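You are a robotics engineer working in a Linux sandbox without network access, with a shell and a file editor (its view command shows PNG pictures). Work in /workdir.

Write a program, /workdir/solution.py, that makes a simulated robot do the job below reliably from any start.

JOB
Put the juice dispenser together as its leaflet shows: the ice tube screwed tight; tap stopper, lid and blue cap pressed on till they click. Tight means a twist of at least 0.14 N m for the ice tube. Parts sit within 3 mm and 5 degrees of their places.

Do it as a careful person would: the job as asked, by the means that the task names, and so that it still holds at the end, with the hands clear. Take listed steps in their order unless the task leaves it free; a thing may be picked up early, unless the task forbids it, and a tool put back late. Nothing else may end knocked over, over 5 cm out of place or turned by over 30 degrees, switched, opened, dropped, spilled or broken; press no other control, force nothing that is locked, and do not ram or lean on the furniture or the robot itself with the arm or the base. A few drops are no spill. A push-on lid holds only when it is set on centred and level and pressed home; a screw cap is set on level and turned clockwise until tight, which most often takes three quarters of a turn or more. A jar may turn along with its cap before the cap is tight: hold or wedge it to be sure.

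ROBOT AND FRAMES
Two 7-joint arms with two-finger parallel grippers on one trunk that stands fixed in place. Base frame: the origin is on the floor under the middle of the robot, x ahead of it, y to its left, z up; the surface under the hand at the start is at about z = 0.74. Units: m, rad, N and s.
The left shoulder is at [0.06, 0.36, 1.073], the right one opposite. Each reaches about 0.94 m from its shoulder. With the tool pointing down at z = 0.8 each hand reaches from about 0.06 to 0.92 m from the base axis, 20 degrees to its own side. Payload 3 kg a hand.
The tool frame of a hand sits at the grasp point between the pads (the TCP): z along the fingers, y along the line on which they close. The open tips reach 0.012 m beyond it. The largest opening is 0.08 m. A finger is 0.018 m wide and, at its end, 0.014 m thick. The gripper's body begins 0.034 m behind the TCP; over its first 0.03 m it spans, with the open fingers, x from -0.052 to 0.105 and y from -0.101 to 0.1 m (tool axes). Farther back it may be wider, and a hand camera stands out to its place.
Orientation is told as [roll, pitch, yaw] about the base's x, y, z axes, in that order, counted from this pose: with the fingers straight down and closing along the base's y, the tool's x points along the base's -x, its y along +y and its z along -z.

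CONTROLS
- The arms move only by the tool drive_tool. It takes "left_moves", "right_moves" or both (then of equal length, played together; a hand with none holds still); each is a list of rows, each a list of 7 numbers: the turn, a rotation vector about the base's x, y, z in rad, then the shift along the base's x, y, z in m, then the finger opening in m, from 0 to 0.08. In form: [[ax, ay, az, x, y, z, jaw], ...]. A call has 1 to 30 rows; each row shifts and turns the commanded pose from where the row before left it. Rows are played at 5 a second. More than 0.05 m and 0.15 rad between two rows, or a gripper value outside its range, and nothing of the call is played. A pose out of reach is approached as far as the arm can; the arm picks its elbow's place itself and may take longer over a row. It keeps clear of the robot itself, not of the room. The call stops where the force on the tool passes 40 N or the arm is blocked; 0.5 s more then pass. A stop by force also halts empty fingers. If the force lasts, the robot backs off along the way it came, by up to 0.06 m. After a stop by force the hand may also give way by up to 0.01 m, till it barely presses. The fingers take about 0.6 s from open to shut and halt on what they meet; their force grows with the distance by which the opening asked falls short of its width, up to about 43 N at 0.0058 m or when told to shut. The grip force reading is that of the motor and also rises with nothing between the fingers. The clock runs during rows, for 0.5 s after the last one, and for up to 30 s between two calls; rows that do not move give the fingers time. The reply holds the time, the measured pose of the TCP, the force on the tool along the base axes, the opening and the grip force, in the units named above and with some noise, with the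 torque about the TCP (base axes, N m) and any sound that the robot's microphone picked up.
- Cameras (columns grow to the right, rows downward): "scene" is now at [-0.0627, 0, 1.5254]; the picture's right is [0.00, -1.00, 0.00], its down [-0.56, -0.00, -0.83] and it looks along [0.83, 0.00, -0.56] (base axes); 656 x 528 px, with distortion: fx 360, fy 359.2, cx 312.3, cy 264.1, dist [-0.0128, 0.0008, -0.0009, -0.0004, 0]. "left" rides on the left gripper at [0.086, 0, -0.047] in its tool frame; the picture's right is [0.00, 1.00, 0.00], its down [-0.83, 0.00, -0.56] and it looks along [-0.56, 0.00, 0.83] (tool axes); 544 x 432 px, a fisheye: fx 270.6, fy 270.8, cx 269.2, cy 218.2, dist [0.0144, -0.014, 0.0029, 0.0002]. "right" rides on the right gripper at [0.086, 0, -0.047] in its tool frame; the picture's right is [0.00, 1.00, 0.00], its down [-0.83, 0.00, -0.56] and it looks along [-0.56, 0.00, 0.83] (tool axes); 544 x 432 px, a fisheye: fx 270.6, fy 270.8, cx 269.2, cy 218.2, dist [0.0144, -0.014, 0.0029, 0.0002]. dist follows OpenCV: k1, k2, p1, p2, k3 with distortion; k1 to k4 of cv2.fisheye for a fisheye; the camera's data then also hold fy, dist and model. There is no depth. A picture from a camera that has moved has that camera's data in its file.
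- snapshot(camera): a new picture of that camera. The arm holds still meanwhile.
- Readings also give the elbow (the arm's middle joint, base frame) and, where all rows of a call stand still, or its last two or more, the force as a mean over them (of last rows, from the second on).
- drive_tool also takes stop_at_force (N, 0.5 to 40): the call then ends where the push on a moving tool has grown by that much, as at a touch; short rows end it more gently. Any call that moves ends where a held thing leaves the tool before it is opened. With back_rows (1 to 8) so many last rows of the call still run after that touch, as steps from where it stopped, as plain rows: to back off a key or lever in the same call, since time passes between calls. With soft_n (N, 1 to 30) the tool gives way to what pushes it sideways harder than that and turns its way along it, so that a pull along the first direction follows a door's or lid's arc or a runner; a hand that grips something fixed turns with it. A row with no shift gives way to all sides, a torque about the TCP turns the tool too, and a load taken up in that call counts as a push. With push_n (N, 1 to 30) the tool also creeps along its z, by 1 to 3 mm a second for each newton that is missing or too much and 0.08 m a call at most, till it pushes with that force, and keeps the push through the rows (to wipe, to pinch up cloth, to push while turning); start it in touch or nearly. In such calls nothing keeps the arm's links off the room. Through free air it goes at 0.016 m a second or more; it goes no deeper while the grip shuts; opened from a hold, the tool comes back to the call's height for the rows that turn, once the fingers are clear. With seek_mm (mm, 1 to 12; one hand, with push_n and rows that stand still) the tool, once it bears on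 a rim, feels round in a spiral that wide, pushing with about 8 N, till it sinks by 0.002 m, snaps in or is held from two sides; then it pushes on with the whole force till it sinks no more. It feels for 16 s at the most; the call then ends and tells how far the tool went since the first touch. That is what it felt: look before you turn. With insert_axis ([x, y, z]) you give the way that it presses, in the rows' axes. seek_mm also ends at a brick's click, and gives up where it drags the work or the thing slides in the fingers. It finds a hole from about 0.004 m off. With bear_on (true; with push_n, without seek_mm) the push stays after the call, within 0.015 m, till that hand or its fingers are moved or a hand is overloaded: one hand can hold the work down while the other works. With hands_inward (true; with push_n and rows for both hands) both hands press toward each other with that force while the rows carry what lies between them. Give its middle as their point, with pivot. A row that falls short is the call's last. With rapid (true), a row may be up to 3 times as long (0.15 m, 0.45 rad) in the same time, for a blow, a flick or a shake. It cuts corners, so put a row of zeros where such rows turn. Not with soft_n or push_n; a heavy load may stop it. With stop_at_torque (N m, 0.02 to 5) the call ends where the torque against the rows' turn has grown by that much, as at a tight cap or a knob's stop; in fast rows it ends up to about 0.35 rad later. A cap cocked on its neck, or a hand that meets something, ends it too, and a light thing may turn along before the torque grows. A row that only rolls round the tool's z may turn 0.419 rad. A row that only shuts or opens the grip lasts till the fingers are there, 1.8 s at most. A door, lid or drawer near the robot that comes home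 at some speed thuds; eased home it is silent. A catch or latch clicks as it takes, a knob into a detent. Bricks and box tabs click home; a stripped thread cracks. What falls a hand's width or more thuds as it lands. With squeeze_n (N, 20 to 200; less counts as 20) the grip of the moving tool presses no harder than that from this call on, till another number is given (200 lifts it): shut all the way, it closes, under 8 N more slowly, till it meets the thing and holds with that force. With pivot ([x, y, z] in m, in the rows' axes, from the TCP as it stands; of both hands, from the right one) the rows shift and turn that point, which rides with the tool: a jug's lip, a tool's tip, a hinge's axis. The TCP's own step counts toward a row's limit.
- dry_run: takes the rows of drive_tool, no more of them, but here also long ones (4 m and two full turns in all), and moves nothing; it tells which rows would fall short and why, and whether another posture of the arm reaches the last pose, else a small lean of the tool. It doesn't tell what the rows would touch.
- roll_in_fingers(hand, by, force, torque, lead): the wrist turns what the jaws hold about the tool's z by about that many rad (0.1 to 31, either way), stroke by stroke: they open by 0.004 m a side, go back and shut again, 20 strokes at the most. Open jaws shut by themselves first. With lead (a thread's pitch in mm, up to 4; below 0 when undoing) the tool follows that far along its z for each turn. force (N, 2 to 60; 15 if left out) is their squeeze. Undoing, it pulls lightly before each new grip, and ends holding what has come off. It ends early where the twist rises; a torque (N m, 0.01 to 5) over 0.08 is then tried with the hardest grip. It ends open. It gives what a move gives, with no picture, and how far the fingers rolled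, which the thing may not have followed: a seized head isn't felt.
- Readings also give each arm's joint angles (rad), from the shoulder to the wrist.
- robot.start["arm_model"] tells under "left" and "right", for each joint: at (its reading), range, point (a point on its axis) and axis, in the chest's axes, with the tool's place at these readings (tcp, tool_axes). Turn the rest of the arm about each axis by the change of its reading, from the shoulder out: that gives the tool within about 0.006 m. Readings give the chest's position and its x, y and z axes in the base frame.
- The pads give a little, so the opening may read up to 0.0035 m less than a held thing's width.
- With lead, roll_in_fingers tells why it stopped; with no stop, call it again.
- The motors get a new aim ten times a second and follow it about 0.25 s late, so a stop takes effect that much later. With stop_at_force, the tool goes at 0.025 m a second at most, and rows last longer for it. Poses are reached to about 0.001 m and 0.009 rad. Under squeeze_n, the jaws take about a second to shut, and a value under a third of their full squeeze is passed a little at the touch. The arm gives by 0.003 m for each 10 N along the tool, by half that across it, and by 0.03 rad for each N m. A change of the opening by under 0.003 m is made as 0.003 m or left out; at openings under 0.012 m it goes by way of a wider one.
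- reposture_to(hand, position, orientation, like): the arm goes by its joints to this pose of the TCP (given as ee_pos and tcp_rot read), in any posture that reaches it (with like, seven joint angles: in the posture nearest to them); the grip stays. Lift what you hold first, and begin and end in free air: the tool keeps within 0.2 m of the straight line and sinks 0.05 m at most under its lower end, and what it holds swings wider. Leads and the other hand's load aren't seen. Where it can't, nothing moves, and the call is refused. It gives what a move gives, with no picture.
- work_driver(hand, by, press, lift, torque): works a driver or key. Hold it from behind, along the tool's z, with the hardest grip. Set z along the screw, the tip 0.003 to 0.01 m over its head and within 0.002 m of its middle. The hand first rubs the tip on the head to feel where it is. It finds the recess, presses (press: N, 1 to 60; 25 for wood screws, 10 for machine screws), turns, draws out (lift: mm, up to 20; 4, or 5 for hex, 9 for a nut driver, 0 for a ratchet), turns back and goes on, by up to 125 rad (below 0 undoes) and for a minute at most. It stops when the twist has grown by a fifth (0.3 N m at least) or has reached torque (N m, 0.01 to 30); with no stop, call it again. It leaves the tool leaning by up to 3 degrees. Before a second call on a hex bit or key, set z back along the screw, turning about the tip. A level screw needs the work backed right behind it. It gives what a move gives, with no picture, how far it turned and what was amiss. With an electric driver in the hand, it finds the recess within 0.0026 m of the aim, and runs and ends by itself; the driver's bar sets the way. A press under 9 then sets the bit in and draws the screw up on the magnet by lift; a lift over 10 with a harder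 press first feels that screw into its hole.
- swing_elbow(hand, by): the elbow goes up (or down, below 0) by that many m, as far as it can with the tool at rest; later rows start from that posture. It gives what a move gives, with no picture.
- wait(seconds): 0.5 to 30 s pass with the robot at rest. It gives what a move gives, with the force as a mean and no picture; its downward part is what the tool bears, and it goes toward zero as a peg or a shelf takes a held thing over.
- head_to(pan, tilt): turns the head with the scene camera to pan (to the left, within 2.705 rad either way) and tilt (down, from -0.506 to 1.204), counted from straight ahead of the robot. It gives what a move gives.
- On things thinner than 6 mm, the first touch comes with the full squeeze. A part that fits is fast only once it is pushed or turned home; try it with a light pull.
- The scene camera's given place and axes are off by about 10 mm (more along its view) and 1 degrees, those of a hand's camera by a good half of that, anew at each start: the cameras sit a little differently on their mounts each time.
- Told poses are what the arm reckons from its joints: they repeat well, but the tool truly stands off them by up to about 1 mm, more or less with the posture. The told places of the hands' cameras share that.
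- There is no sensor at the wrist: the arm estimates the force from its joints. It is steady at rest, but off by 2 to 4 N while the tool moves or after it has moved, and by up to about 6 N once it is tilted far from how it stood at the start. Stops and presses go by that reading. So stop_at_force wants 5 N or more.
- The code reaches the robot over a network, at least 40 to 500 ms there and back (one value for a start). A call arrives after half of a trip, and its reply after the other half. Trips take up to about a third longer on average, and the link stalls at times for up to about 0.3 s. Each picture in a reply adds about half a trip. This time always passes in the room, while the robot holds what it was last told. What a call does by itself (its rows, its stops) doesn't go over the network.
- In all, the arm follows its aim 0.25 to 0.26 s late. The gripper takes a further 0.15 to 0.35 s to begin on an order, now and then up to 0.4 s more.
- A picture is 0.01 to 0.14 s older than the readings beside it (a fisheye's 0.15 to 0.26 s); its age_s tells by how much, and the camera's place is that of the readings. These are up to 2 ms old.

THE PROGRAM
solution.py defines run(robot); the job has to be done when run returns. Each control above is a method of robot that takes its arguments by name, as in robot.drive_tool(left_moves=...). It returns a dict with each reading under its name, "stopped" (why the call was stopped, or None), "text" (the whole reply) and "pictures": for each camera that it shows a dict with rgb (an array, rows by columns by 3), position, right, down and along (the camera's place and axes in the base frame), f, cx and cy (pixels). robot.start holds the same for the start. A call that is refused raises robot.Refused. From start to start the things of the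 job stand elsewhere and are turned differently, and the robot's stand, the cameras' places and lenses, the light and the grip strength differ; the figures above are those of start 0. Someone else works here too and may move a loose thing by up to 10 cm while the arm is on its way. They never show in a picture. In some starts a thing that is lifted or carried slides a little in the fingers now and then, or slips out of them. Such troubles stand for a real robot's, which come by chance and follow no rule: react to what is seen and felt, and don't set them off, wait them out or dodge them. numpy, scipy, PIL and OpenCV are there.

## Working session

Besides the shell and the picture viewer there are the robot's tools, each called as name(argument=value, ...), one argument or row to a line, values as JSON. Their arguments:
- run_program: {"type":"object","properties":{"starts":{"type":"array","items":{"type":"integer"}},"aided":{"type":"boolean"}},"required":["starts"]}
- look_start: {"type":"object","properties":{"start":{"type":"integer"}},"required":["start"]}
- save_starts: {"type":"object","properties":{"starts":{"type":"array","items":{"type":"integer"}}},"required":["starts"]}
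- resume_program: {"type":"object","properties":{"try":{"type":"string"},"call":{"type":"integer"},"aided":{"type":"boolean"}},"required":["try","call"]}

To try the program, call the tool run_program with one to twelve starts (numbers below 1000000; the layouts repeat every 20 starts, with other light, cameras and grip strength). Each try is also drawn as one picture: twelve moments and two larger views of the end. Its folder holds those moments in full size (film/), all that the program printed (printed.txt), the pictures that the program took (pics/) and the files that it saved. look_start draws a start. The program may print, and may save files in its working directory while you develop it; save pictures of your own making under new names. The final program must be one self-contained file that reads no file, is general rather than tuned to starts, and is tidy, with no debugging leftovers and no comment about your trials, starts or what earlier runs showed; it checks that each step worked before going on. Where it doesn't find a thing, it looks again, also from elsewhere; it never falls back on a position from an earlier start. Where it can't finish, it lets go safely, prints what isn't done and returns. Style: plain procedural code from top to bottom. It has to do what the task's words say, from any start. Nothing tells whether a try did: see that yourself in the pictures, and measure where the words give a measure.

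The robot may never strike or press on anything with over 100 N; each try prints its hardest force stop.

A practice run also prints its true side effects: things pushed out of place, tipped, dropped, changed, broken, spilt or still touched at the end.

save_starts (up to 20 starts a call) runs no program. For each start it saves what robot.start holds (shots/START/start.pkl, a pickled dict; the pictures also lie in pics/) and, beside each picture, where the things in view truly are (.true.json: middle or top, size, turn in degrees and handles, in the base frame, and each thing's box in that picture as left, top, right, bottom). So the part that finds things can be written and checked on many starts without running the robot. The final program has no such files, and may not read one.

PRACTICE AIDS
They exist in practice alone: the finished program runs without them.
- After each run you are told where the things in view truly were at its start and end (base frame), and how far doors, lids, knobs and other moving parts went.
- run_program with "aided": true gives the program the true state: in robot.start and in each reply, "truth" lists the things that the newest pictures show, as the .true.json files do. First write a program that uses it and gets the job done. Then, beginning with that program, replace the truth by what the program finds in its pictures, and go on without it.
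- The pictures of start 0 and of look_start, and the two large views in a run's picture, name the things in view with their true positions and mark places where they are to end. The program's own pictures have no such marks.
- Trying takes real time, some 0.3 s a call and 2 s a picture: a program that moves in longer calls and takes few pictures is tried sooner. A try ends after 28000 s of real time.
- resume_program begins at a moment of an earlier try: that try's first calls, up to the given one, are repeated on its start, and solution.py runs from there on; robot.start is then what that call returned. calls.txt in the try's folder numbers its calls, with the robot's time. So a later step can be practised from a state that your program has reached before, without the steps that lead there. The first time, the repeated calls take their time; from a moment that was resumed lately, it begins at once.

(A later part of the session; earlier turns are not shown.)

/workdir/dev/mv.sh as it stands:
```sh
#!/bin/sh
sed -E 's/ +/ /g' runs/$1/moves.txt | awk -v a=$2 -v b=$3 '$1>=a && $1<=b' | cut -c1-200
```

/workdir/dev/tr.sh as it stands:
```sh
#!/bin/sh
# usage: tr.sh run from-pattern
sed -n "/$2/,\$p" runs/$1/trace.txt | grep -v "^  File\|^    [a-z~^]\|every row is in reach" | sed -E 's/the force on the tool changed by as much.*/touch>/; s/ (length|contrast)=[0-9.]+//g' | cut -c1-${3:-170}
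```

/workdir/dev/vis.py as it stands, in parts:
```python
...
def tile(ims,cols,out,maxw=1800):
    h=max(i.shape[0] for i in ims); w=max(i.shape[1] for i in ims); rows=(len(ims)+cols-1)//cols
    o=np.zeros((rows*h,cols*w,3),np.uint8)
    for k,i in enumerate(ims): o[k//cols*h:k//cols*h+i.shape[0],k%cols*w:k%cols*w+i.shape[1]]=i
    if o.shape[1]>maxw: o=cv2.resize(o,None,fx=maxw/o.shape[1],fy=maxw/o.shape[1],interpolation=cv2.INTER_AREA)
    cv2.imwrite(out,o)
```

run_program(
  starts=[0,2,4,5,6,7,9,10],
  aided=true,
)

```text
start 0: the program ran to its end; ended at 417 s after 227 calls; force stops 0; side effects: none; picture: runs/021_start0/film.png
truly, at the start (base frame, m): dispenser stand middle [0.761, 0.157, 0.808], turned 82.0 degrees; drip cup middle [0.653, -0.084, 0.754], turned -92.0 degrees; drip grid middle [0.652, -0.179, 0.773], turned -92.0 degrees; dispenser tank middle [0.757, 0.461, 0.811], turned -91.0 degrees; tap stopper middle [0.721, -0.146, 0.759], turned -92.0 degrees; ice tube middle [0.818, 0.339, 0.828], turned -91.0 degrees; dispenser lid middle [0.81, -0.106, 0.759], turned -92.0 degrees; ice tube cap middle [0.768, -0.228, 0.753], turned -92.0 degrees; dispenser parts tray middle [0.74, -0.152, 0.754], turned -92.0 degrees; dispenser tank tray middle [0.735, 0.421, 0.747], turned -91.0 degrees
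truly, at the end (base frame, m): dispenser stand middle [0.678, 0.135, 0.808], turned -66.0 degrees; drip cup middle [0.624, 0.11, 0.762], turned -33.0 degrees; drip grid middle [0.625, 0.11, 0.771], turned -77.0 degrees; dispenser tank middle [0.69, 0.141, 0.912], turned -65.0 degrees; tap stopper middle [0.624, 0.109, 0.882], turned -75.0 degrees; ice tube middle [0.711, 0.151, 0.934], turned -88.0 degrees; dispenser lid middle [0.711, 0.151, 0.986], turned -62.0 degrees; ice tube cap middle [0.711, 0.151, 1.016], turned -105.0 degrees
all done

start 2: the program ran to its end; ended at 228 s after 160 calls; force stops 0; side effects: none; picture: runs/021_start2/film.png
truly, at the start (base frame, m): dispenser stand middle [0.403, 0.067, 0.808], turned -60.0 degrees; drip cup middle [0.354, -0.133, 0.754], turned -90.0 degrees; drip grid middle [0.356, -0.228, 0.773], turned -90.0 degrees; dispenser tank middle [0.465, 0.379, 0.811], turned -92.0 degrees; tap stopper middle [0.424, -0.192, 0.759], turned -90.0 degrees; ice tube middle [0.523, 0.256, 0.828], turned -92.0 degrees; dispenser lid middle [0.512, -0.149, 0.759], turned -90.0 degrees; ice tube cap middle [0.474, -0.272, 0.753], turned -90.0 degrees; dispenser leaflet middle [0.743, 0.042, 0.873], turned -83.0 degrees; dispenser parts tray middle [0.444, -0.197, 0.754], turned -90.0 degrees; ripe mango bottle middle [0.535, -0.61, 0.814], turned -40.0 degrees
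truly, at the end (base frame, m): dispenser stand middle [0.403, 0.067, 0.808], turned -60.0 degrees; drip cup middle [0.35, 0.036, 0.762], turned -26.0 degrees; drip grid middle [0.303, -0.039, 0.745], turned 12.0 degrees; dispenser tank middle [0.465, 0.379, 0.811], turned -92.0 degrees; tap stopper middle [0.424, -0.192, 0.759], turned -90.0 degrees; ice tube middle [0.523, 0.256, 0.828], turned -92.0 degrees; dispenser lid middle [0.512, -0.149, 0.759], turned -90.0 degrees; ice tube cap middle [0.474, -0.272, 0.753], turned -90.0 degrees; dispenser tank tray middle [0.441, 0.34, 0.747], turned -92.0 degrees
Trouble with the cup: the hand touched something on its way to the cup
Trouble with the grid: the right hand was stopped: stopped in row 13 (right hand): the held thing left the tool; the commanded pose is now the measured one
Trouble with the grid: the grid does not stay where it was seen
Trouble with the grid: the grid does not stay where it was seen

start 4: the program ran to its end; ended at 454 s after 239 calls; force stops 0; side effects: none; picture: runs/021_start4/film.png
truly, at the start (base frame, m): dispenser stand middle [0.445, 0.05, 0.808], turned 64.0 degrees; drip cup middle [0.403, -0.154, 0.754], turned -92.0 degrees; drip grid middle [0.403, -0.249, 0.773], turned -92.0 degrees; dispenser tank middle [0.522, 0.366, 0.811], turned -92.0 degrees; tap stopper middle [0.472, -0.216, 0.759], turned -92.0 degrees; ice tube middle [0.581, 0.244, 0.828], turned -92.0 degrees; dispenser lid middle [0.561, -0.176, 0.759], turned -92.0 degrees; ice tube cap middle [0.519, -0.298, 0.753], turned -92.0 degrees; dispenser leaflet middle [0.771, 0.14, 0.873], turned -92.0 degrees; ripe mango bottle middle [0.585, -0.61, 0.814], turned -40.0 degrees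; dispenser parts tray middle [0.492, -0.222, 0.754], turned -92.0 degrees; dispenser tank tray middle [0.499, 0.327, 0.747], turned -92.0 degrees; green mango bottle middle [0.745, -0.61, 0.814], turned 10.0 degrees; green mango bottle middle [0.585, -0.695, 0.814], turned -15.0 degrees; mango milk bottle middle [0.745, -0.695, 0.814], turned 35.0 degrees
truly, at the end (base frame, m): dispenser stand middle [0.398, 0.056, 0.808], turned -48.0 degrees; drip cup middle [0.352, 0.015, 0.762], turned -21.0 degrees; drip grid middle [0.351, 0.015, 0.771], turned 22.0 degrees; dispenser tank middle [0.407, 0.064, 0.912], turned -48.0 degrees; tap stopper middle [0.353, 0.015, 0.882], turned -38.0 degrees; ice tube middle [0.425, 0.079, 0.934], turned -89.0 degrees; dispenser lid middle [0.425, 0.079, 0.986], turned -52.0 degrees; ice tube cap middle [0.425, 0.079, 1.016], turned -88.0 degrees; dispenser parts tray middle [0.492, -0.222, 0.754], turned -92.0 degrees; dispenser tank tray middle [0.499, 0.327, 0.747], turned -92.0 degrees
all done

start 5: the program ran to its end; ended at 338 s after 259 calls; force stops 2, the hardest at 65 N; side effects: none; picture: runs/021_start5/film.png
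truly, at the start (base frame, m): dispenser stand middle [0.413, 0.262, 0.808], turned 140.0 degrees; drip cup middle [0.35, 0.055, 0.754], turned -92.0 degrees; drip grid middle [0.349, -0.04, 0.773], turned -92.0 degrees; dispenser tank middle [0.454, 0.586, 0.811], turned -96.0 degrees; tap stopper middle [0.419, -0.007, 0.759], turned -92.0 degrees; ice tube middle [0.505, 0.46, 0.828], turned -96.0 degrees; dispenser lid middle [0.508, 0.033, 0.759], turned -92.0 degrees; ice tube cap middle [0.466, -0.089, 0.753], turned -92.0 degrees; dispenser leaflet middle [0.729, 0.25, 0.873], turned -93.0 degrees; dispenser tank tray middle [0.428, 0.548, 0.747], turned -96.0 degrees; dispenser parts tray middle [0.438, -0.013, 0.754], turned -92.0 degrees
truly, at the end (base frame, m): dispenser stand middle [0.407, 0.263, 0.808], turned -74.0 degrees; drip cup middle [0.348, 0.245, 0.762], turned -48.0 degrees; drip grid middle [0.348, 0.245, 0.771], turned -43.0 degrees; dispenser tank middle [0.42, 0.267, 0.912], turned -74.0 degrees; tap stopper middle [0.349, 0.247, 0.882], turned -101.0 degrees; ice tube middle [0.505, 0.459, 0.828], turned -97.0 degrees; dispenser lid middle [0.508, 0.033, 0.759], turned -92.0 degrees; ice tube cap middle [0.466, -0.089, 0.753], turned -92.0 degrees; dispenser parts tray middle [0.438, -0.013, 0.754], turned -92.0 degrees; ripe mango bottle middle [0.535, -0.41, 0.814], turned -40.0 degrees; dispenser leaflet middle [0.729, 0.25, 0.873], turned -93.0 degrees
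the left hand was stopped: stopped in row 2 (left hand): the held thing left the tool; the commanded pose is now the measured one
Trouble with the tube: the left hand was stopped: stopped in row 7 (right hand): the force on the tool passed its limit at 63 N (the readings are from after the stop) (hand on the other arm); the commanded pose is now the measured one
Trouble with the tube: the left hand was stopped: stopped in row 7 (right hand): the force on the tool passed its limit at 65 N (the readings are from after the stop) (hand on the other arm); the commanded pose is now the measured one

start 6: the program ran to its end; ended at 450 s after 225 calls; force stops 0; side effects: none; picture: runs/021_start6/film.png
truly, at the start (base frame, m): dispenser stand middle [0.438, 0.098, 0.808], turned -109.0 degrees; drip cup middle [0.405, -0.097, 0.754], turned -90.0 degrees; drip grid middle [0.406, -0.192, 0.773], turned -90.0 degrees; dispenser tank middle [0.519, 0.394, 0.811], turned -93.0 degrees; tap stopper middle [0.474, -0.158, 0.759], turned -90.0 degrees; ice tube middle [0.575, 0.271, 0.828], turned -93.0 degrees; dispenser lid middle [0.562, -0.115, 0.759], turned -90.0 degrees; ice tube cap middle [0.524, -0.238, 0.753], turned -90.0 degrees; ripe mango bottle middle [0.585, -0.56, 0.814], turned -40.0 degrees; dispenser leaflet middle [0.774, 0.058, 0.873], turned -90.0 degrees; green mango bottle middle [0.745, -0.56, 0.814], turned 10.0 degrees; green mango bottle middle [0.585, -0.645, 0.814], turned -15.0 degrees; dispenser parts tray middle [0.494, -0.163, 0.754], turned -90.0 degrees; mango milk bottle middle [0.745, -0.645, 0.814], turned 35.0 degrees; dispenser tank tray middle [0.495, 0.355, 0.747], turned -93.0 degrees; mango milk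 bottle middle [0.585, -0.73, 0.814], turned 60.0 degrees
truly, at the end (base frame, m): dispenser stand middle [0.437, 0.093, 0.808], turned -72.0 degrees; drip cup middle [0.379, 0.074, 0.762], turned -39.0 degrees; drip grid middle [0.38, 0.074, 0.771], turned 4.0 degrees; dispenser tank middle [0.449, 0.097, 0.912], turned -73.0 degrees; tap stopper middle [0.378, 0.076, 0.882], turned -59.0 degrees; ice tube middle [0.471, 0.104, 0.934], turned -83.0 degrees; dispenser lid middle [0.471, 0.104, 0.986], turned -58.0 degrees; ice tube cap middle [0.471, 0.104, 1.016], turned -97.0 degrees; dispenser parts tray middle [0.494, -0.163, 0.754], turned -90.0 degrees; dispenser tank tray middle [0.495, 0.355, 0.747], turned -93.0 degrees
all done

start 7: the program ran to its end; ended at 321 s after 221 calls; force stops 3, the hardest at 67 N; side effects: none; picture: runs/021_start7/film.png
truly, at the start (base frame, m): dispenser stand middle [0.462, 0.162, 0.808], turned -93.0 degrees; drip cup middle [0.358, -0.021, 0.754], turned -90.0 degrees; drip grid middle [0.36, -0.116, 0.773], turned -90.0 degrees; dispenser tank middle [0.468, 0.435, 0.811], turned -93.0 degrees; tap stopper middle [0.428, -0.081, 0.759], turned -90.0 degrees; ice tube middle [0.525, 0.312, 0.828], turned -93.0 degrees; dispenser lid middle [0.516, -0.038, 0.759], turned -90.0 degrees; ice tube cap middle [0.478, -0.161, 0.753], turned -90.0 degrees; dispenser tank tray middle [0.444, 0.396, 0.747], turned -93.0 degrees; dispenser leaflet middle [0.74, 0.129, 0.873], turned -99.0 degrees; dispenser parts tray middle [0.448, -0.086, 0.754], turned -90.0 degrees
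truly, at the end (base frame, m): dispenser stand middle [0.371, 0.177, 0.808], turned -70.0 degrees; drip cup middle [0.312, 0.156, 0.762], turned -38.0 degrees; drip grid middle [0.312, 0.156, 0.771], turned -9.0 degrees; dispenser tank middle [0.383, 0.181, 0.912], turned -71.0 degrees; tap stopper middle [0.313, 0.157, 0.882], turned -59.0 degrees; ice tube middle [0.526, 0.314, 0.828], turned -90.0 degrees; dispenser lid middle [0.516, -0.038, 0.759], turned -90.0 degrees; ice tube cap middle [0.478, -0.161, 0.753], turned -90.0 degrees; dispenser parts tray middle [0.448, -0.086, 0.754], turned -90.0 degrees; dispenser leaflet middle [0.74, 0.129, 0.873], turned -99.0 degrees
the left hand was stopped: stopped in row 2 (left hand): the held thing left the tool; the commanded pose is now the measured one
Trouble with the tube: the left hand was stopped: stopped in row 7 (right hand): the force on the tool passed its limit at 67 N (the readings are from after the stop) (hand on the other arm); the commanded pose is now the measured one
Trouble with the tube: the left hand was stopped: stopped in row 7 (right hand): the force on the tool passed its limit at 66 N (the readings are from after the stop) (hand on the other arm); the commanded pose is now the measured one

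start 9: the program ran to its end; ended at 409 s after 227 calls; force stops 0; side effects: none; picture: runs/021_start9/film.png
truly, at the start (base frame, m): dispenser stand middle [0.46, 0.165, 0.808], turned 88.0 degrees; drip cup middle [0.41, -0.039, 0.754], turned -94.0 degrees; drip grid middle [0.406, -0.134, 0.773], turned -94.0 degrees; dispenser tank middle [0.501, 0.484, 0.811], turned -86.0 degrees; tap stopper middle [0.476, -0.104, 0.759], turned -94.0 degrees; ice tube middle [0.572, 0.368, 0.828], turned -86.0 degrees; dispenser lid middle [0.566, -0.066, 0.759], turned -94.0 degrees; ice tube cap middle [0.521, -0.187, 0.753], turned -94.0 degrees; dispenser leaflet middle [0.798, 0.166, 0.873], turned -94.0 degrees; dispenser tank tray middle [0.482, 0.443, 0.747], turned -86.0 degrees; dispenser parts tray middle [0.495, -0.11, 0.754], turned -94.0 degrees; ripe mango bottle middle [0.585, -0.51, 0.814], turned -40.0 degrees
truly, at the end (base frame, m): dispenser stand middle [0.452, 0.17, 0.808], turned -74.0 degrees; drip cup middle [0.393, 0.151, 0.762], turned -48.0 degrees; drip grid middle [0.392, 0.151, 0.771], turned -19.0 degrees; dispenser tank middle [0.464, 0.174, 0.912], turned -73.0 degrees; tap stopper middle [0.393, 0.153, 0.882], turned -79.0 degrees; ice tube middle [0.486, 0.18, 0.934], turned -89.0 degrees; dispenser lid middle [0.486, 0.18, 0.986], turned -49.0 degrees; ice tube cap middle [0.486, 0.18, 1.016], turned -93.0 degrees; dispenser tank tray middle [0.482, 0.443, 0.747], turned -86.0 degrees; dispenser parts tray middle [0.495, -0.11, 0.754], turned -94.0 degrees
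all done

start 10: the program ran to its end; ended at 362 s after 212 calls; force stops 0; side effects: none; picture: runs/021_start10/film.png
truly, at the start (base frame, m): dispenser stand middle [0.394, 0.263, 0.808], turned -54.0 degrees; drip cup middle [0.348, 0.045, 0.754], turned -92.0 degrees; drip grid middle [0.347, -0.05, 0.773], turned -92.0 degrees; dispenser tank middle [0.466, 0.567, 0.811], turned -94.0 degrees; tap stopper middle [0.416, -0.018, 0.759], turned -92.0 degrees; ice tube middle [0.521, 0.443, 0.828], turned -94.0 degrees; dispenser lid middle [0.506, 0.022, 0.759], turned -92.0 degrees; ice tube cap middle [0.463, -0.099, 0.753], turned -92.0 degrees; dispenser parts tray middle [0.436, -0.023, 0.754], turned -92.0 degrees; dispenser tank tray middle [0.442, 0.529, 0.747], turned -94.0 degrees; dispenser leaflet middle [0.745, 0.233, 0.873], turned -83.0 degrees; ripe mango bottle middle [0.535, -0.41, 0.814], turned -40.0 degrees
truly, at the end (base frame, m): dispenser stand middle [0.392, 0.264, 0.808], turned -56.0 degrees; drip cup middle [0.34, 0.23, 0.762], turned -31.0 degrees; drip grid middle [0.339, 0.23, 0.771], turned -24.0 degrees; dispenser tank middle [0.403, 0.272, 0.912], turned -57.0 degrees; tap stopper middle [0.341, 0.232, 0.882], turned -84.0 degrees; ice tube middle [0.422, 0.284, 0.934], turned -98.0 degrees; dispenser lid middle [0.422, 0.284, 0.986], turned -51.0 degrees; ice tube cap middle [0.422, 0.284, 1.016], turned -84.0 degrees; dispenser parts tray middle [0.436, -0.023, 0.754], turned -92.0 degrees; dispenser tank tray middle [0.442, 0.529, 0.747], turned -94.0 degrees; ripe mango bottle middle [0.535, -0.41, 0.814], turned -40.0 degrees
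all done
```

```bash
cd /workdir; sh dev/tr.sh 021_start5 "= tube" 230 | grep -v END; sh dev/mv.sh 021_start5 228 260 | sed -E 's/ M\[[^]]*\]//' | cut -c1-165 | tail -n 16; grep -h "END drip g" runs/021_start2/trace.txt
```

```text
===== tube
  grasp  how=(2.7 0.0) room=33.89 reach=-330.05
[view 29 left t=226 call 157]
  is_there tube ERR(1.0 1.0 -0.4) share=0.79
  shut  opening=39.60 off=(-0.0 -0.1 -1.1)
    <call 161 drive_tool t=232.6: stopped in row 2 (left hand): the held thing left the tool; the commanded pose is now the measured one>
Trouble with the tube: the left hand was stopped: stopped in row 2 (left hand): the held thing left the tool; the commanded pose is now the measured one
[view 30 left t=237 call 165]
  grasp  how=(2.8 0.0) room=37.81 reach=-323.61
[view 31 left t=239 call 169]
  is_there tube ERR(0.8 1.4 35.5) tilt 0.1/0 share=0.41
  found tube ERR(-74.5 -50.5 36.2) score=0.87 share=0.44
  is_there tube ERR(-74.5 -50.5 36.2) share=0.44
[view 32 left t=242 call 172]
  found tube ERR(-10.8 2.9 34.7) score=1.20 share=0.45
  is_there tube ERR(-10.8 2.9 34.7) share=0.45
[view 33 left t=245 call 175]
  found tube ERR(-13.4 21.1 34.8) score=1.18 share=0.41
  is_there tube ERR(-13.4 21.1 34.8) share=0.41
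[view 34 left t=249 call 178]
  found tube ERR(4.3 -2.4 37.3) score=0.75 share=0.55
  is_there tube ERR(4.3 -2.4 37.3) share=0.55
  grasp  how=(2.1 0.0) room=34.65 reach=-321.89
[view 35 left t=252 call 182]
  is_there tube ERR(0.2 1.3 36.8) share=0.42
  found tube ERR(-72.6 -53.0 35.8) score=0.86 share=0.42
  is_there tube ERR(-72.6 -53.0 35.8) share=0.42
[view 36 left t=254 call 185]
  found tube ERR(-13.3 -2.9 35.2) score=1.20 share=0.46
  is_there tube ERR(-13.3 -2.9 35.2) share=0.46
[view 37 left t=258 call 188]
  found tube ERR(-10.1 15.1 35.0) score=1.17 share=0.41
  is_there tube ERR(-10.1 15.1 35.0) share=0.41
[view 38 left t=262 call 191]
  found tube ERR(3.4 -2.0 37.0) score=0.75 share=0.50
  is_there tube ERR(3.4 -2.0 37.0) share=0.50
[view 39 left t=265 call 194]
  found tube ERR(-25.8 34.9 35.8) score=1.13 share=0.47
  is_there tube ERR(-25.8 34.9 35.8) share=0.47
[view 40 left t=269 call 197]
  found tube ERR(-91.0 -303.9 34.8) score=1.18 share=0.34
  is_there tube ERR(-91.0 -303.9 34.8) share=0.34
[view 41 left t=273 call 200]
  found tube ERR(-22.7 -18.1 34.6) score=1.22 share=0.44
  is_there tube ERR(-22.7 -18.1 34.6) share=0.44
    <call 201 drive_tool t=275.9: left hand out of reach, approached as far as the arm can: row 7 (row 7: the arm would meet the other arm; short by 0.02 m and 0.052 rad) | stopped in row 7 (right hand): the force on the tool pass
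Trouble with the tube: the left hand was stopped: stopped in row 7 (right hand): the force on the tool passed its limit at 63 N (the readings are from after the stop) (hand on the other arm); the commanded pose is now the measured
[view 42 left t=279 call 205]
  grasp  how=(2.1 0.0) room=34.65 reach=-321.89
[view 43 left t=284 call 209]
  is_there tube ERR(0.8 1.4 36.4) share=0.42
  found tube ERR(-72.8 -55.8 35.7) score=0.87 share=0.42
  is_there tube ERR(-72.8 -55.8 35.7) share=0.42
[view 44 left t=287 call 212]
  found tube ERR(-14.0 -2.9 36.6) score=1.18 share=0.44
  is_there tube ERR(-14.0 -2.9 36.6) share=0.44
[view 45 left t=291 call 215]
  found tube ERR(-16.2 13.7 35.7) score=1.18 share=0.40
  is_there tube ERR(-16.2 13.7 35.7) share=0.40
[view 46 left t=294 call 218]
  found tube ERR(3.2 -2.0 36.3) score=0.75 share=0.53
  is_there tube ERR(3.2 -2.0 36.3) share=0.53
  grasp  how=(2.2 0.0) room=34.57 reach=-322.86
[view 47 left t=297 call 222]
  is_there tube ERR(2.1 1.3 36.4) share=0.39
  found tube ERR(-73.3 -55.5 34.8) score=0.84 share=0.46
  is_there tube ERR(-73.3 -55.5 34.8) share=0.46
[view 48 left t=300 call 225]
  found tube ERR(-19.9 -4.5 35.8) score=1.19 share=0.44
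  is_there tube ERR(-19.9 -4.5 35.8) share=0.44
[view 49 left t=304 call 228]
  found tube ERR(-10.4 17.8 35.4) score=1.17 share=0.38
  is_there tube ERR(-10.4 17.8 35.4) share=0.38
[view 50 left t=308 call 231]
  found tube ERR(4.7 -3.0 36.5) score=0.76 share=0.53
  is_there tube ERR(4.7 -3.0 36.5) share=0.53
  grasp  how=(2.1 0.0) room=34.31 reach=-321.65
[view 51 left t=311 call 235]
  is_there tube ERR(0.1 1.1 35.5) share=0.40
  found tube ERR(-14.5 2.9 35.6) score=0.77 share=0.45
  is_there tube ERR(-14.5 2.9 35.6) share=0.45
[view 52 left t=313 call 238]
  found tube ERR(-11.1 2.7 35.5) score=1.18 share=0.45
  is_there tube ERR(-11.1 2.7 35.5) share=0.45
[view 53 left t=317 call 241]
  found tube ERR(-13.0 20.2 34.9) score=1.17 share=0.40
  is_there tube ERR(-13.0 20.2 34.9) share=0.40
[view 54 left t=321 call 244]
  found tube ERR(-167.9 -42.4 35.2) score=0.81 share=0.47
  is_there tube ERR(-167.9 -42.4 35.2) share=0.47
[view 55 left t=324 call 247]
  found tube ERR(-25.1 33.1 36.1) score=1.12 share=0.46
  is_there tube ERR(-25.1 33.1 36.1) share=0.46
[view 56 left t=328 call 250]
  found tube ERR(-89.2 -303.5 34.7) score=1.15 share=0.35
  is_there tube ERR(-89.2 -303.5 34.7) share=0.35
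[view 57 left t=332 call 253]
  found tube ERR(-22.8 -18.1 34.5) score=1.22 share=0.45
  is_there tube ERR(-22.8 -18.1 34.5) share=0.45
    <call 254 drive_tool t=334.0: left hand out of reach, approached as far as the arm can: row 7 (row 7: the arm would meet the other arm; short by 0.011 m and 0.035 rad) | stopped in row 7 (right hand): the force on the tool pas
Trouble with the tube: the left hand was stopped: stopped in row 7 (right hand): the force on the tool passed its limit at 65 N (the readings are from after the stop) (hand on the other arm); the commanded pose is now the measured
[view 58 left t=337 call 258]
229 drive l t=306.6 (400.4 549.4 1044.4) rot(-0.2 14.9 -0.1) open 66.0 grip 0 F(1.9 -1.8 0.4) q[-0.1 -0.33 -0.34 2.44 -0.22 1.27 -0.32] {}
233 drive l t=309.6 (508.8 455.8 1006.7) rot(-0.1 0.4 2.2) open 66.0 grip 0 F(1.0 0.3 1.6) q[ 0.02 -0.18 -0.23 2.45 -0.05 0.88 -0.13] {}
236 drive l t=312.3 (482.2 456.0 1046.2) rot(0.0 14.6 0.2) open 66.0 grip 0 F(1.8 -1.5 0.2) q[ 0.02 -0.17 -0.22 2.29 -0.09 1.27 -0.15] {}
239 drive l t=315.9 (480.3 491.8 1042.5) rot(0.2 10.0 -50.1) open 66.0 grip 0 F(1.5 -0.1 0.6) q[ 0.06 -0.26 -0.29 2.4 -0.26 1.08 -0.96] {}
242 drive l t=319.6 (400.5 549.5 1045.7) rot(0.0 14.8 -0.3) open 66.0 grip 0 F(1.7 -0.8 -0.2) q[-0.13 -0.33 -0.31 2.44 -0.21 1.26 -0.33] {}
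245 drive l t=323.4 (397.6 584.9 1042.4) rot(-0.2 10.3 -50.0) open 66.0 grip 0 F(0.8 0.1 0.0) q[-0.06 -0.42 -0.44 2.53 -0.39 1.07 -1.13] {}
248 drive l t=327.0 (404.1 267.8 1045.4) rot(0.5 15.2 0.2) open 66.0 grip 0 F(2.5 -1.4 1.1) q[ 0.12 -0.4 0.11 2.51 0.09 1.29 0.18] {}
251 drive l t=330.6 (402.8 304.2 1042.3) rot(-0.1 9.8 -50.2) open 66.0 grip 0 F(1.3 -1.1 -0.7) q[ 0.22 -0.51 -0. 2.63 -0.12 1.16 -0.61] {}
254 drive l t=334.0 (408.5 83.2 1042.4) rot(-3.7 12.3 -14.6) open 66.0 grip 0 F(1.6 0.0 -0.1) q[ 0.32 -0.18 0.29 2.31 0.2 1.19 0.26] {}
255 drive l t=334.8 (408.4 83.9 1042.1) rot(-2.6 12.7 -14.2) open 66.0 grip 0 F(1.4 -0.1 -0.6) q[ 0.31 -0.18 0.3 2.3 0.18 1.2 0.28] {}
256 drive l t=336.2 (408.1 84.0 1081.7) rot(-2.5 12.7 -14.2) open 66.0 grip 0 F(0.4 0.0 0.0) q[ 0.31 -0.22 0.29 2.24 0.18 1.31 0.28] {}
  END drip grid (303.0 -39.0 745.0) yaw 12.0 tilt 0 [0.74, 0.751]
```

```bash
cd /workdir; python3 - <<'EOF'
import cv2,glob,sys
sys.path.insert(0,'dev')
from vis import tile
ims=[cv2.imread(sorted(glob.glob('runs/021_start%d/film/*'%k))[-1]) for k in (5,7)]
ims+=[cv2.imread(sorted(glob.glob('runs/021_start2/pics/*right.png'))[-1])[::-1,::-1]]
tile(ims,3,'dev/a.png',1700)
EOF
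```

```text
(no output)
```

View /workdir/dev/a.png

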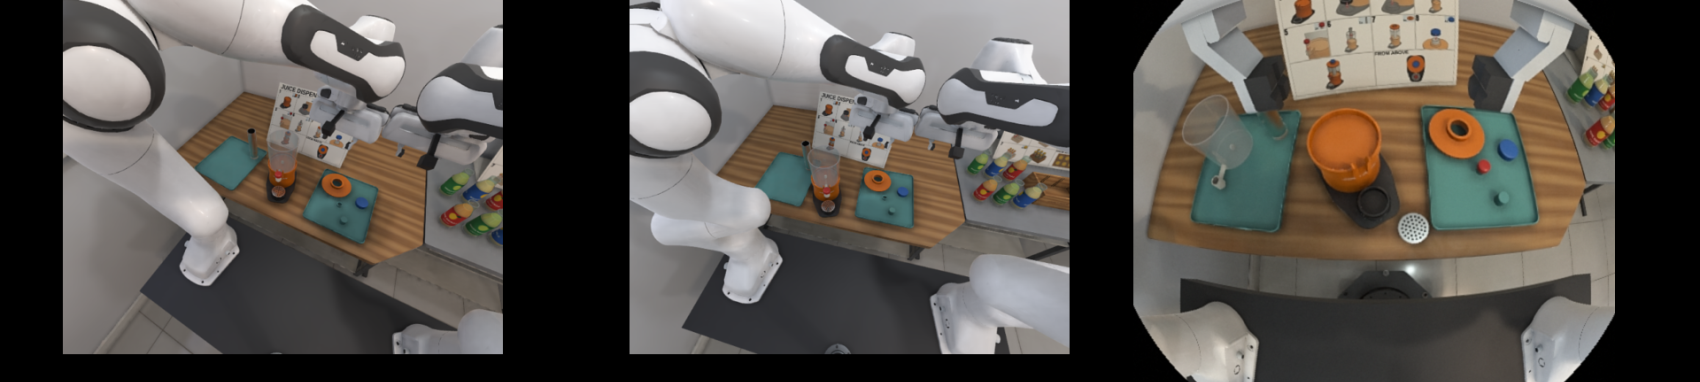

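```bash
cd /workdir; for d in runs/019_* runs/02[01]_*; do echo "$d: $(grep -c '^  found' $d/trace.txt) found; $(grep -h 'left the tool\|thud\|out of reach' $d/trace.txt | grep '<call' | cut -c5-110 | head -3 | tr '\n' ';')"; done; grep -n "grip" runs/021_start*/trace.txt | awk -F'shift=\\(' '{split($2,a,/[ )]/); if (a[1]^2+a[2]^2+a[3]^2>6) print}' | cut -c1-170; sh dev/tr.sh 021_start2 "= cup" | head -42 | grep -v "^\[view"; sh dev/mv.sh 021_start2 80 96 | sed -E 's/ M\[[^]]*\]//' | cut -c1-120
```

```text
runs/019_start1: 10 found; 
runs/019_start3: 12 found; 
runs/020_start1: 9 found; 
runs/020_start8: 9 found; 
runs/021_start0: 8 found; 
runs/021_start10: 8 found; 
runs/021_start2: 24 found; <call 87 drive_tool t=139.8: stopped in row 13 (right hand): the held thing left the tool; the commanded p;
runs/021_start4: 10 found; 
runs/021_start5: 34 found; <call 161 drive_tool t=232.6: stopped in row 2 (left hand): the held thing left the tool; the commanded po;<call 201 drive_tool t=275.9: left hand out of reach, approached as far as the arm can: row 7 (row 7: the ;<call 254 drive_tool t=334.0: left hand out of reach, approached as far as the arm can: row 7 (row 7: the ;
runs/021_start6: 8 found; 
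runs/021_start7: 23 found; <call 162 drive_tool t=250.1: stopped in row 2 (left hand): the held thing left the tool; the commanded po;
runs/021_start9: 8 found; 
runs/021_start10/trace.txt:124:  grip lid ERR(0.5 0.6 0.2) tilt 0.3/0 shares=(38.8 74.4) shift=(-0.3 -1.3 4.3) turn=(0.2 0.1 -0.9)
runs/021_start4/trace.txt:78:  grip tank ERR(-0.0 0.3 0.2) yaw -0.1 tilt 0.7/1 shares=(75.0 78.1) shift=(-2.0 1.7 0.1) turn=(-0.5 -0.8 -0.0)
runs/021_start7/trace.txt:92:  grip stopper ERR(-0.1 0.0 0.7) tilt 1.5/0 shares=(39.7 75.6) shift=(0.1 -2.1 2.1) turn=(1.2 0.9 -0.8)
runs/021_start9/trace.txt:70:  grip tank ERR(0.4 -1.0 0.5) yaw 2.4 tilt 1.4/2 shares=(59.1 64.6) shift=(-2.3 1.8 0.2) turn=(-0.2 -1.1 0.3)
===== cup
  grasp  how=(-52.2 33.0) room=8.28 reach=-372.55
  is_there cup ERR(-1.2 0.2 0.3) share=0.88
    <call 45 drive_tool t=79.4: stopped in row 8 (right hand): touch>
Trouble with the cup: the hand touched something on its way to the cup
  grasp  how=(-52.2 33.0) room=8.31 reach=-372.37
  is_there cup ERR(18.1 21.2 -0.2) share=0.21
  found cup ERR(-1.1 -0.5 0.3) score=1.29 share=0.85
  is_there cup ERR(-1.1 -0.5 0.3) share=0.85
  grasp  how=(-34.4 33.0) room=5.74 reach=-430.57
  is_there cup ERR(-0.9 -0.6 0.5) share=0.86
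  shut  opening=57.10 off=(-0.3 0.0 0.2)
  grip cup ERR(0.1 -0.6 0.9) tilt 0.4/0 shares=(88.1 89.1) shift=(-0.3 -0.7 -0.9) turn=(0.0 0.4 -0.0)
  is_there stand ERR(0.9 0.6 0.6) yaw 0.2 share=0.79
  grip cup ERR(-0.6 -0.3 -0.0) tilt 0.2/1 shares=(85.3 85.9) shift=(0.2 0.2 -0.1) turn=(0.2 -0.0 0.2)
  is_there stand ERR(0.6 0.1 1.2) yaw 0.2 share=0.65
    <call 72 drive_tool t=115.5: stopped in row 7 (right hand): touch>
  lowered  touched=True proud=(0.3 -0.2 0.5) force=(0.2 -2.5 2.7) heard=[]
  is_there cup ERR(-0.2 -0.8 0.4) tilt 0.2/0 share=0.83
  seat  off=(-0.2 -0.7 0.4) turn=(-0.2 0.2 0.0)
===== grid
  grasp  how=(-75.9 33.0) room=15.73 reach=-404.70
  is_there grid ERR(-1.0 0.4 1.0) share=0.85
  shut  opening=56.40 off=(0.9 0.3 1.4)
    <call 87 drive_tool t=139.8: stopped in row 13 (right hand): the held thing left the tool; the commanded pose is now the measured one>
Trouble with the grid: the right hand was stopped: stopped in row 13 (right hand): the held thing left the tool; the commanded pose is now the measured one
  grasp  how=(-27.8 33.0) room=22.45 reach=-375.92
  is_there grid ERR(2.9 9.2 85.4) tilt 0.4/0 share=0.37 contrast=-0.05
  found grid ERR(-24.9 64.5 85.1) score=0.77 share=0.52
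  is_there grid ERR(-24.9 64.5 85.1) share=0.52
  grasp  how=(-9.5 33.0) room=71.45 reach=-365.36
80 drive r t=128.5 (355.8 -228.5 857.3) rot(0.2 -32.9 -76.1) open 76.2 grip 0 F(2.4 -2.9 0.3) q[-0.69 -1.18 1.74 2.77 0.
83 drive r t=131.1 (354.5 -228.2 820.9) rot(0.1 -33.3 -76.1) open 76.2 grip 0 F(0.3 -1.3 -0.3) q[-0.76 -1.18 1.88 2.74 1
84 drive r t=133.3 (355.9 -227.2 787.9) rot(0.1 -33.2 -76.1) open 76.2 grip 0 F(1.9 -0.4 2.5) q[-0.83 -1.19 2. 2.7 1.12 
85 drive r t=135.2 (355.9 -227.3 788.0) rot(0.2 -32.7 -76.1) open 56.4 grip 19 F(2.7 -0.1 2.6) q[-0.83 -1.19 2. 2.7 1.13
86 drive r t=136.4 (355.6 -227.4 822.8) rot(0.0 -33.0 -76.0) open 56.4 grip 19 F(3.1 -1.3 0.3) q[-0.76 -1.17 1.87 2.74 1
87 drive r t=139.8 (311.8 -34.0 845.2) rot(-0.4 -33.1 11.0) open 38.4 grip 0 F(-1.2 -2.0 0.7) q[-0.63 -0.76 2.08 2.64 1.
88 drive r t=141.6 (311.6 -33.9 845.4) rot(-0.3 -33.1 10.9) open 76.2 grip 0 F(-1.0 -1.8 1.3) q[-0.62 -0.76 2.08 2.64 1.
89 drive r t=143.1 (312.3 -33.9 885.4) rot(-0.4 -33.0 10.9) open 76.2 grip 0 F(1.6 -0.4 0.4) q[-0.45 -0.68 1.87 2.75 1.3
93 drive r t=146.9 (311.3 -35.2 914.0) rot(-0.1 -33.3 -27.8) open 76.2 grip 0 F(1.0 -3.2 0.4) q[-0.32 -1.18 1.63 2.64 0.
```

```bash
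cd /workdir; grep -h "rolled=" runs/021_*/trace.txt | cut -c1-40 | tr '\n' ' '; echo; for n in cup grid tank stopper tube lid cap; do echo -n "$n: "; for d in runs/021_*; do sed -n "/===== $n/,/seat  off/p" $d/trace.txt | grep -h "lowered" | sed -E 's/.*touched=(.).*proud=\([^ ]+ [^ ]+ ([^)]+)\).*/\1\2/' | tr '\n' ' '; done; echo -n " | seat "; for d in runs/021_*; do sed -n "/===== $n/,/seat  off/p" $d/trace.txt | grep -h "seat  off" | sed -E 's/.*off=(\([^)]+\)).*/\1/' | tr '\n' ' '; done; echo; done; grep -h "dry" runs/021_*/trace.txt | grep -v "every row" | cut -c1-210 | head
```

```text
  rolled  rolled=12.531 stopped=the twis   rolled  rolled=12.619 stopped=the twis   rolled  rolled=12.514 stopped=the twis   rolled  rolled=12.514 stopped=the twis   rolled  rolled=12.078 stopped=the twis 
cup: T-1.2 T0.6 T0.5 T0.5 T0.7 T1.6 T0.9 T0.5  | seat (1.1 -0.7 -1.9) (0.3 0.5 0.2) (-0.2 -0.7 0.4) (0.4 0.1 0.3) (-0.3 -0.4 0.1) (-0.4 0.0 1.1) (0.8 0.3 0.6) (-0.2 -0.1 0.3) 
grid: T2.3 T2.4 T2.2 T2.4 T2.4 T2.5 T1.4  | seat (2.6 -0.4 -1.5) (-0.7 0.0 -0.2) (-1.0 -0.8 -0.2) (-0.9 -0.7 0.1) (0.5 -0.2 0.8) (-1.8 -0.3 0.1) (-1.6 -0.8 -0.0) 
tank: T0.6 T-0.0 T0.2 T0.5 T-0.2 T0.2 T-0.1  | seat (0.1 -0.5 -0.0) (-0.4 -0.6 -0.2) (-0.2 -0.6 -0.1) (0.5 0.1 0.1) (0.3 -0.4 -0.4) (-0.3 -0.8 -0.3) (-0.3 -1.3 -0.3) 
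stopper: T-0.1 T1.5 T1.1 T1.1 T2.4 T2.0 T1.2  | seat (1.8 0.4 -1.7) (1.2 -0.5 0.4) (0.7 1.0 -1.5) (2.1 1.5 -1.0) (2.1 0.9 0.2) (2.3 1.3 -0.6) (1.8 0.4 0.7) 
tube: T3.5 T4.3 T4.2 T4.2 T4.0  | seat (-1.6 -0.9 -0.9) (-0.9 -0.2 -0.8) (-0.6 -0.0 -1.1) (-1.6 -0.3 -0.8) (-0.9 1.1 -0.7) 
lid: T0.2 T1.6 T1.4 T2.0 T1.4  | seat (1.1 0.5 -1.4) (0.3 1.2 0.3) (-0.9 1.6 -0.3) (0.0 0.3 0.7) (0.2 0.3 -0.3) 
cap: T1.2 T0.1 T1.2 T1.2 T1.2  | seat (-0.5 -0.6 0.4) (-0.7 -1.3 0.7) (-0.2 -2.2 0.6) (0.2 0.4 0.6) (0.3 -0.2 0.5) 
```

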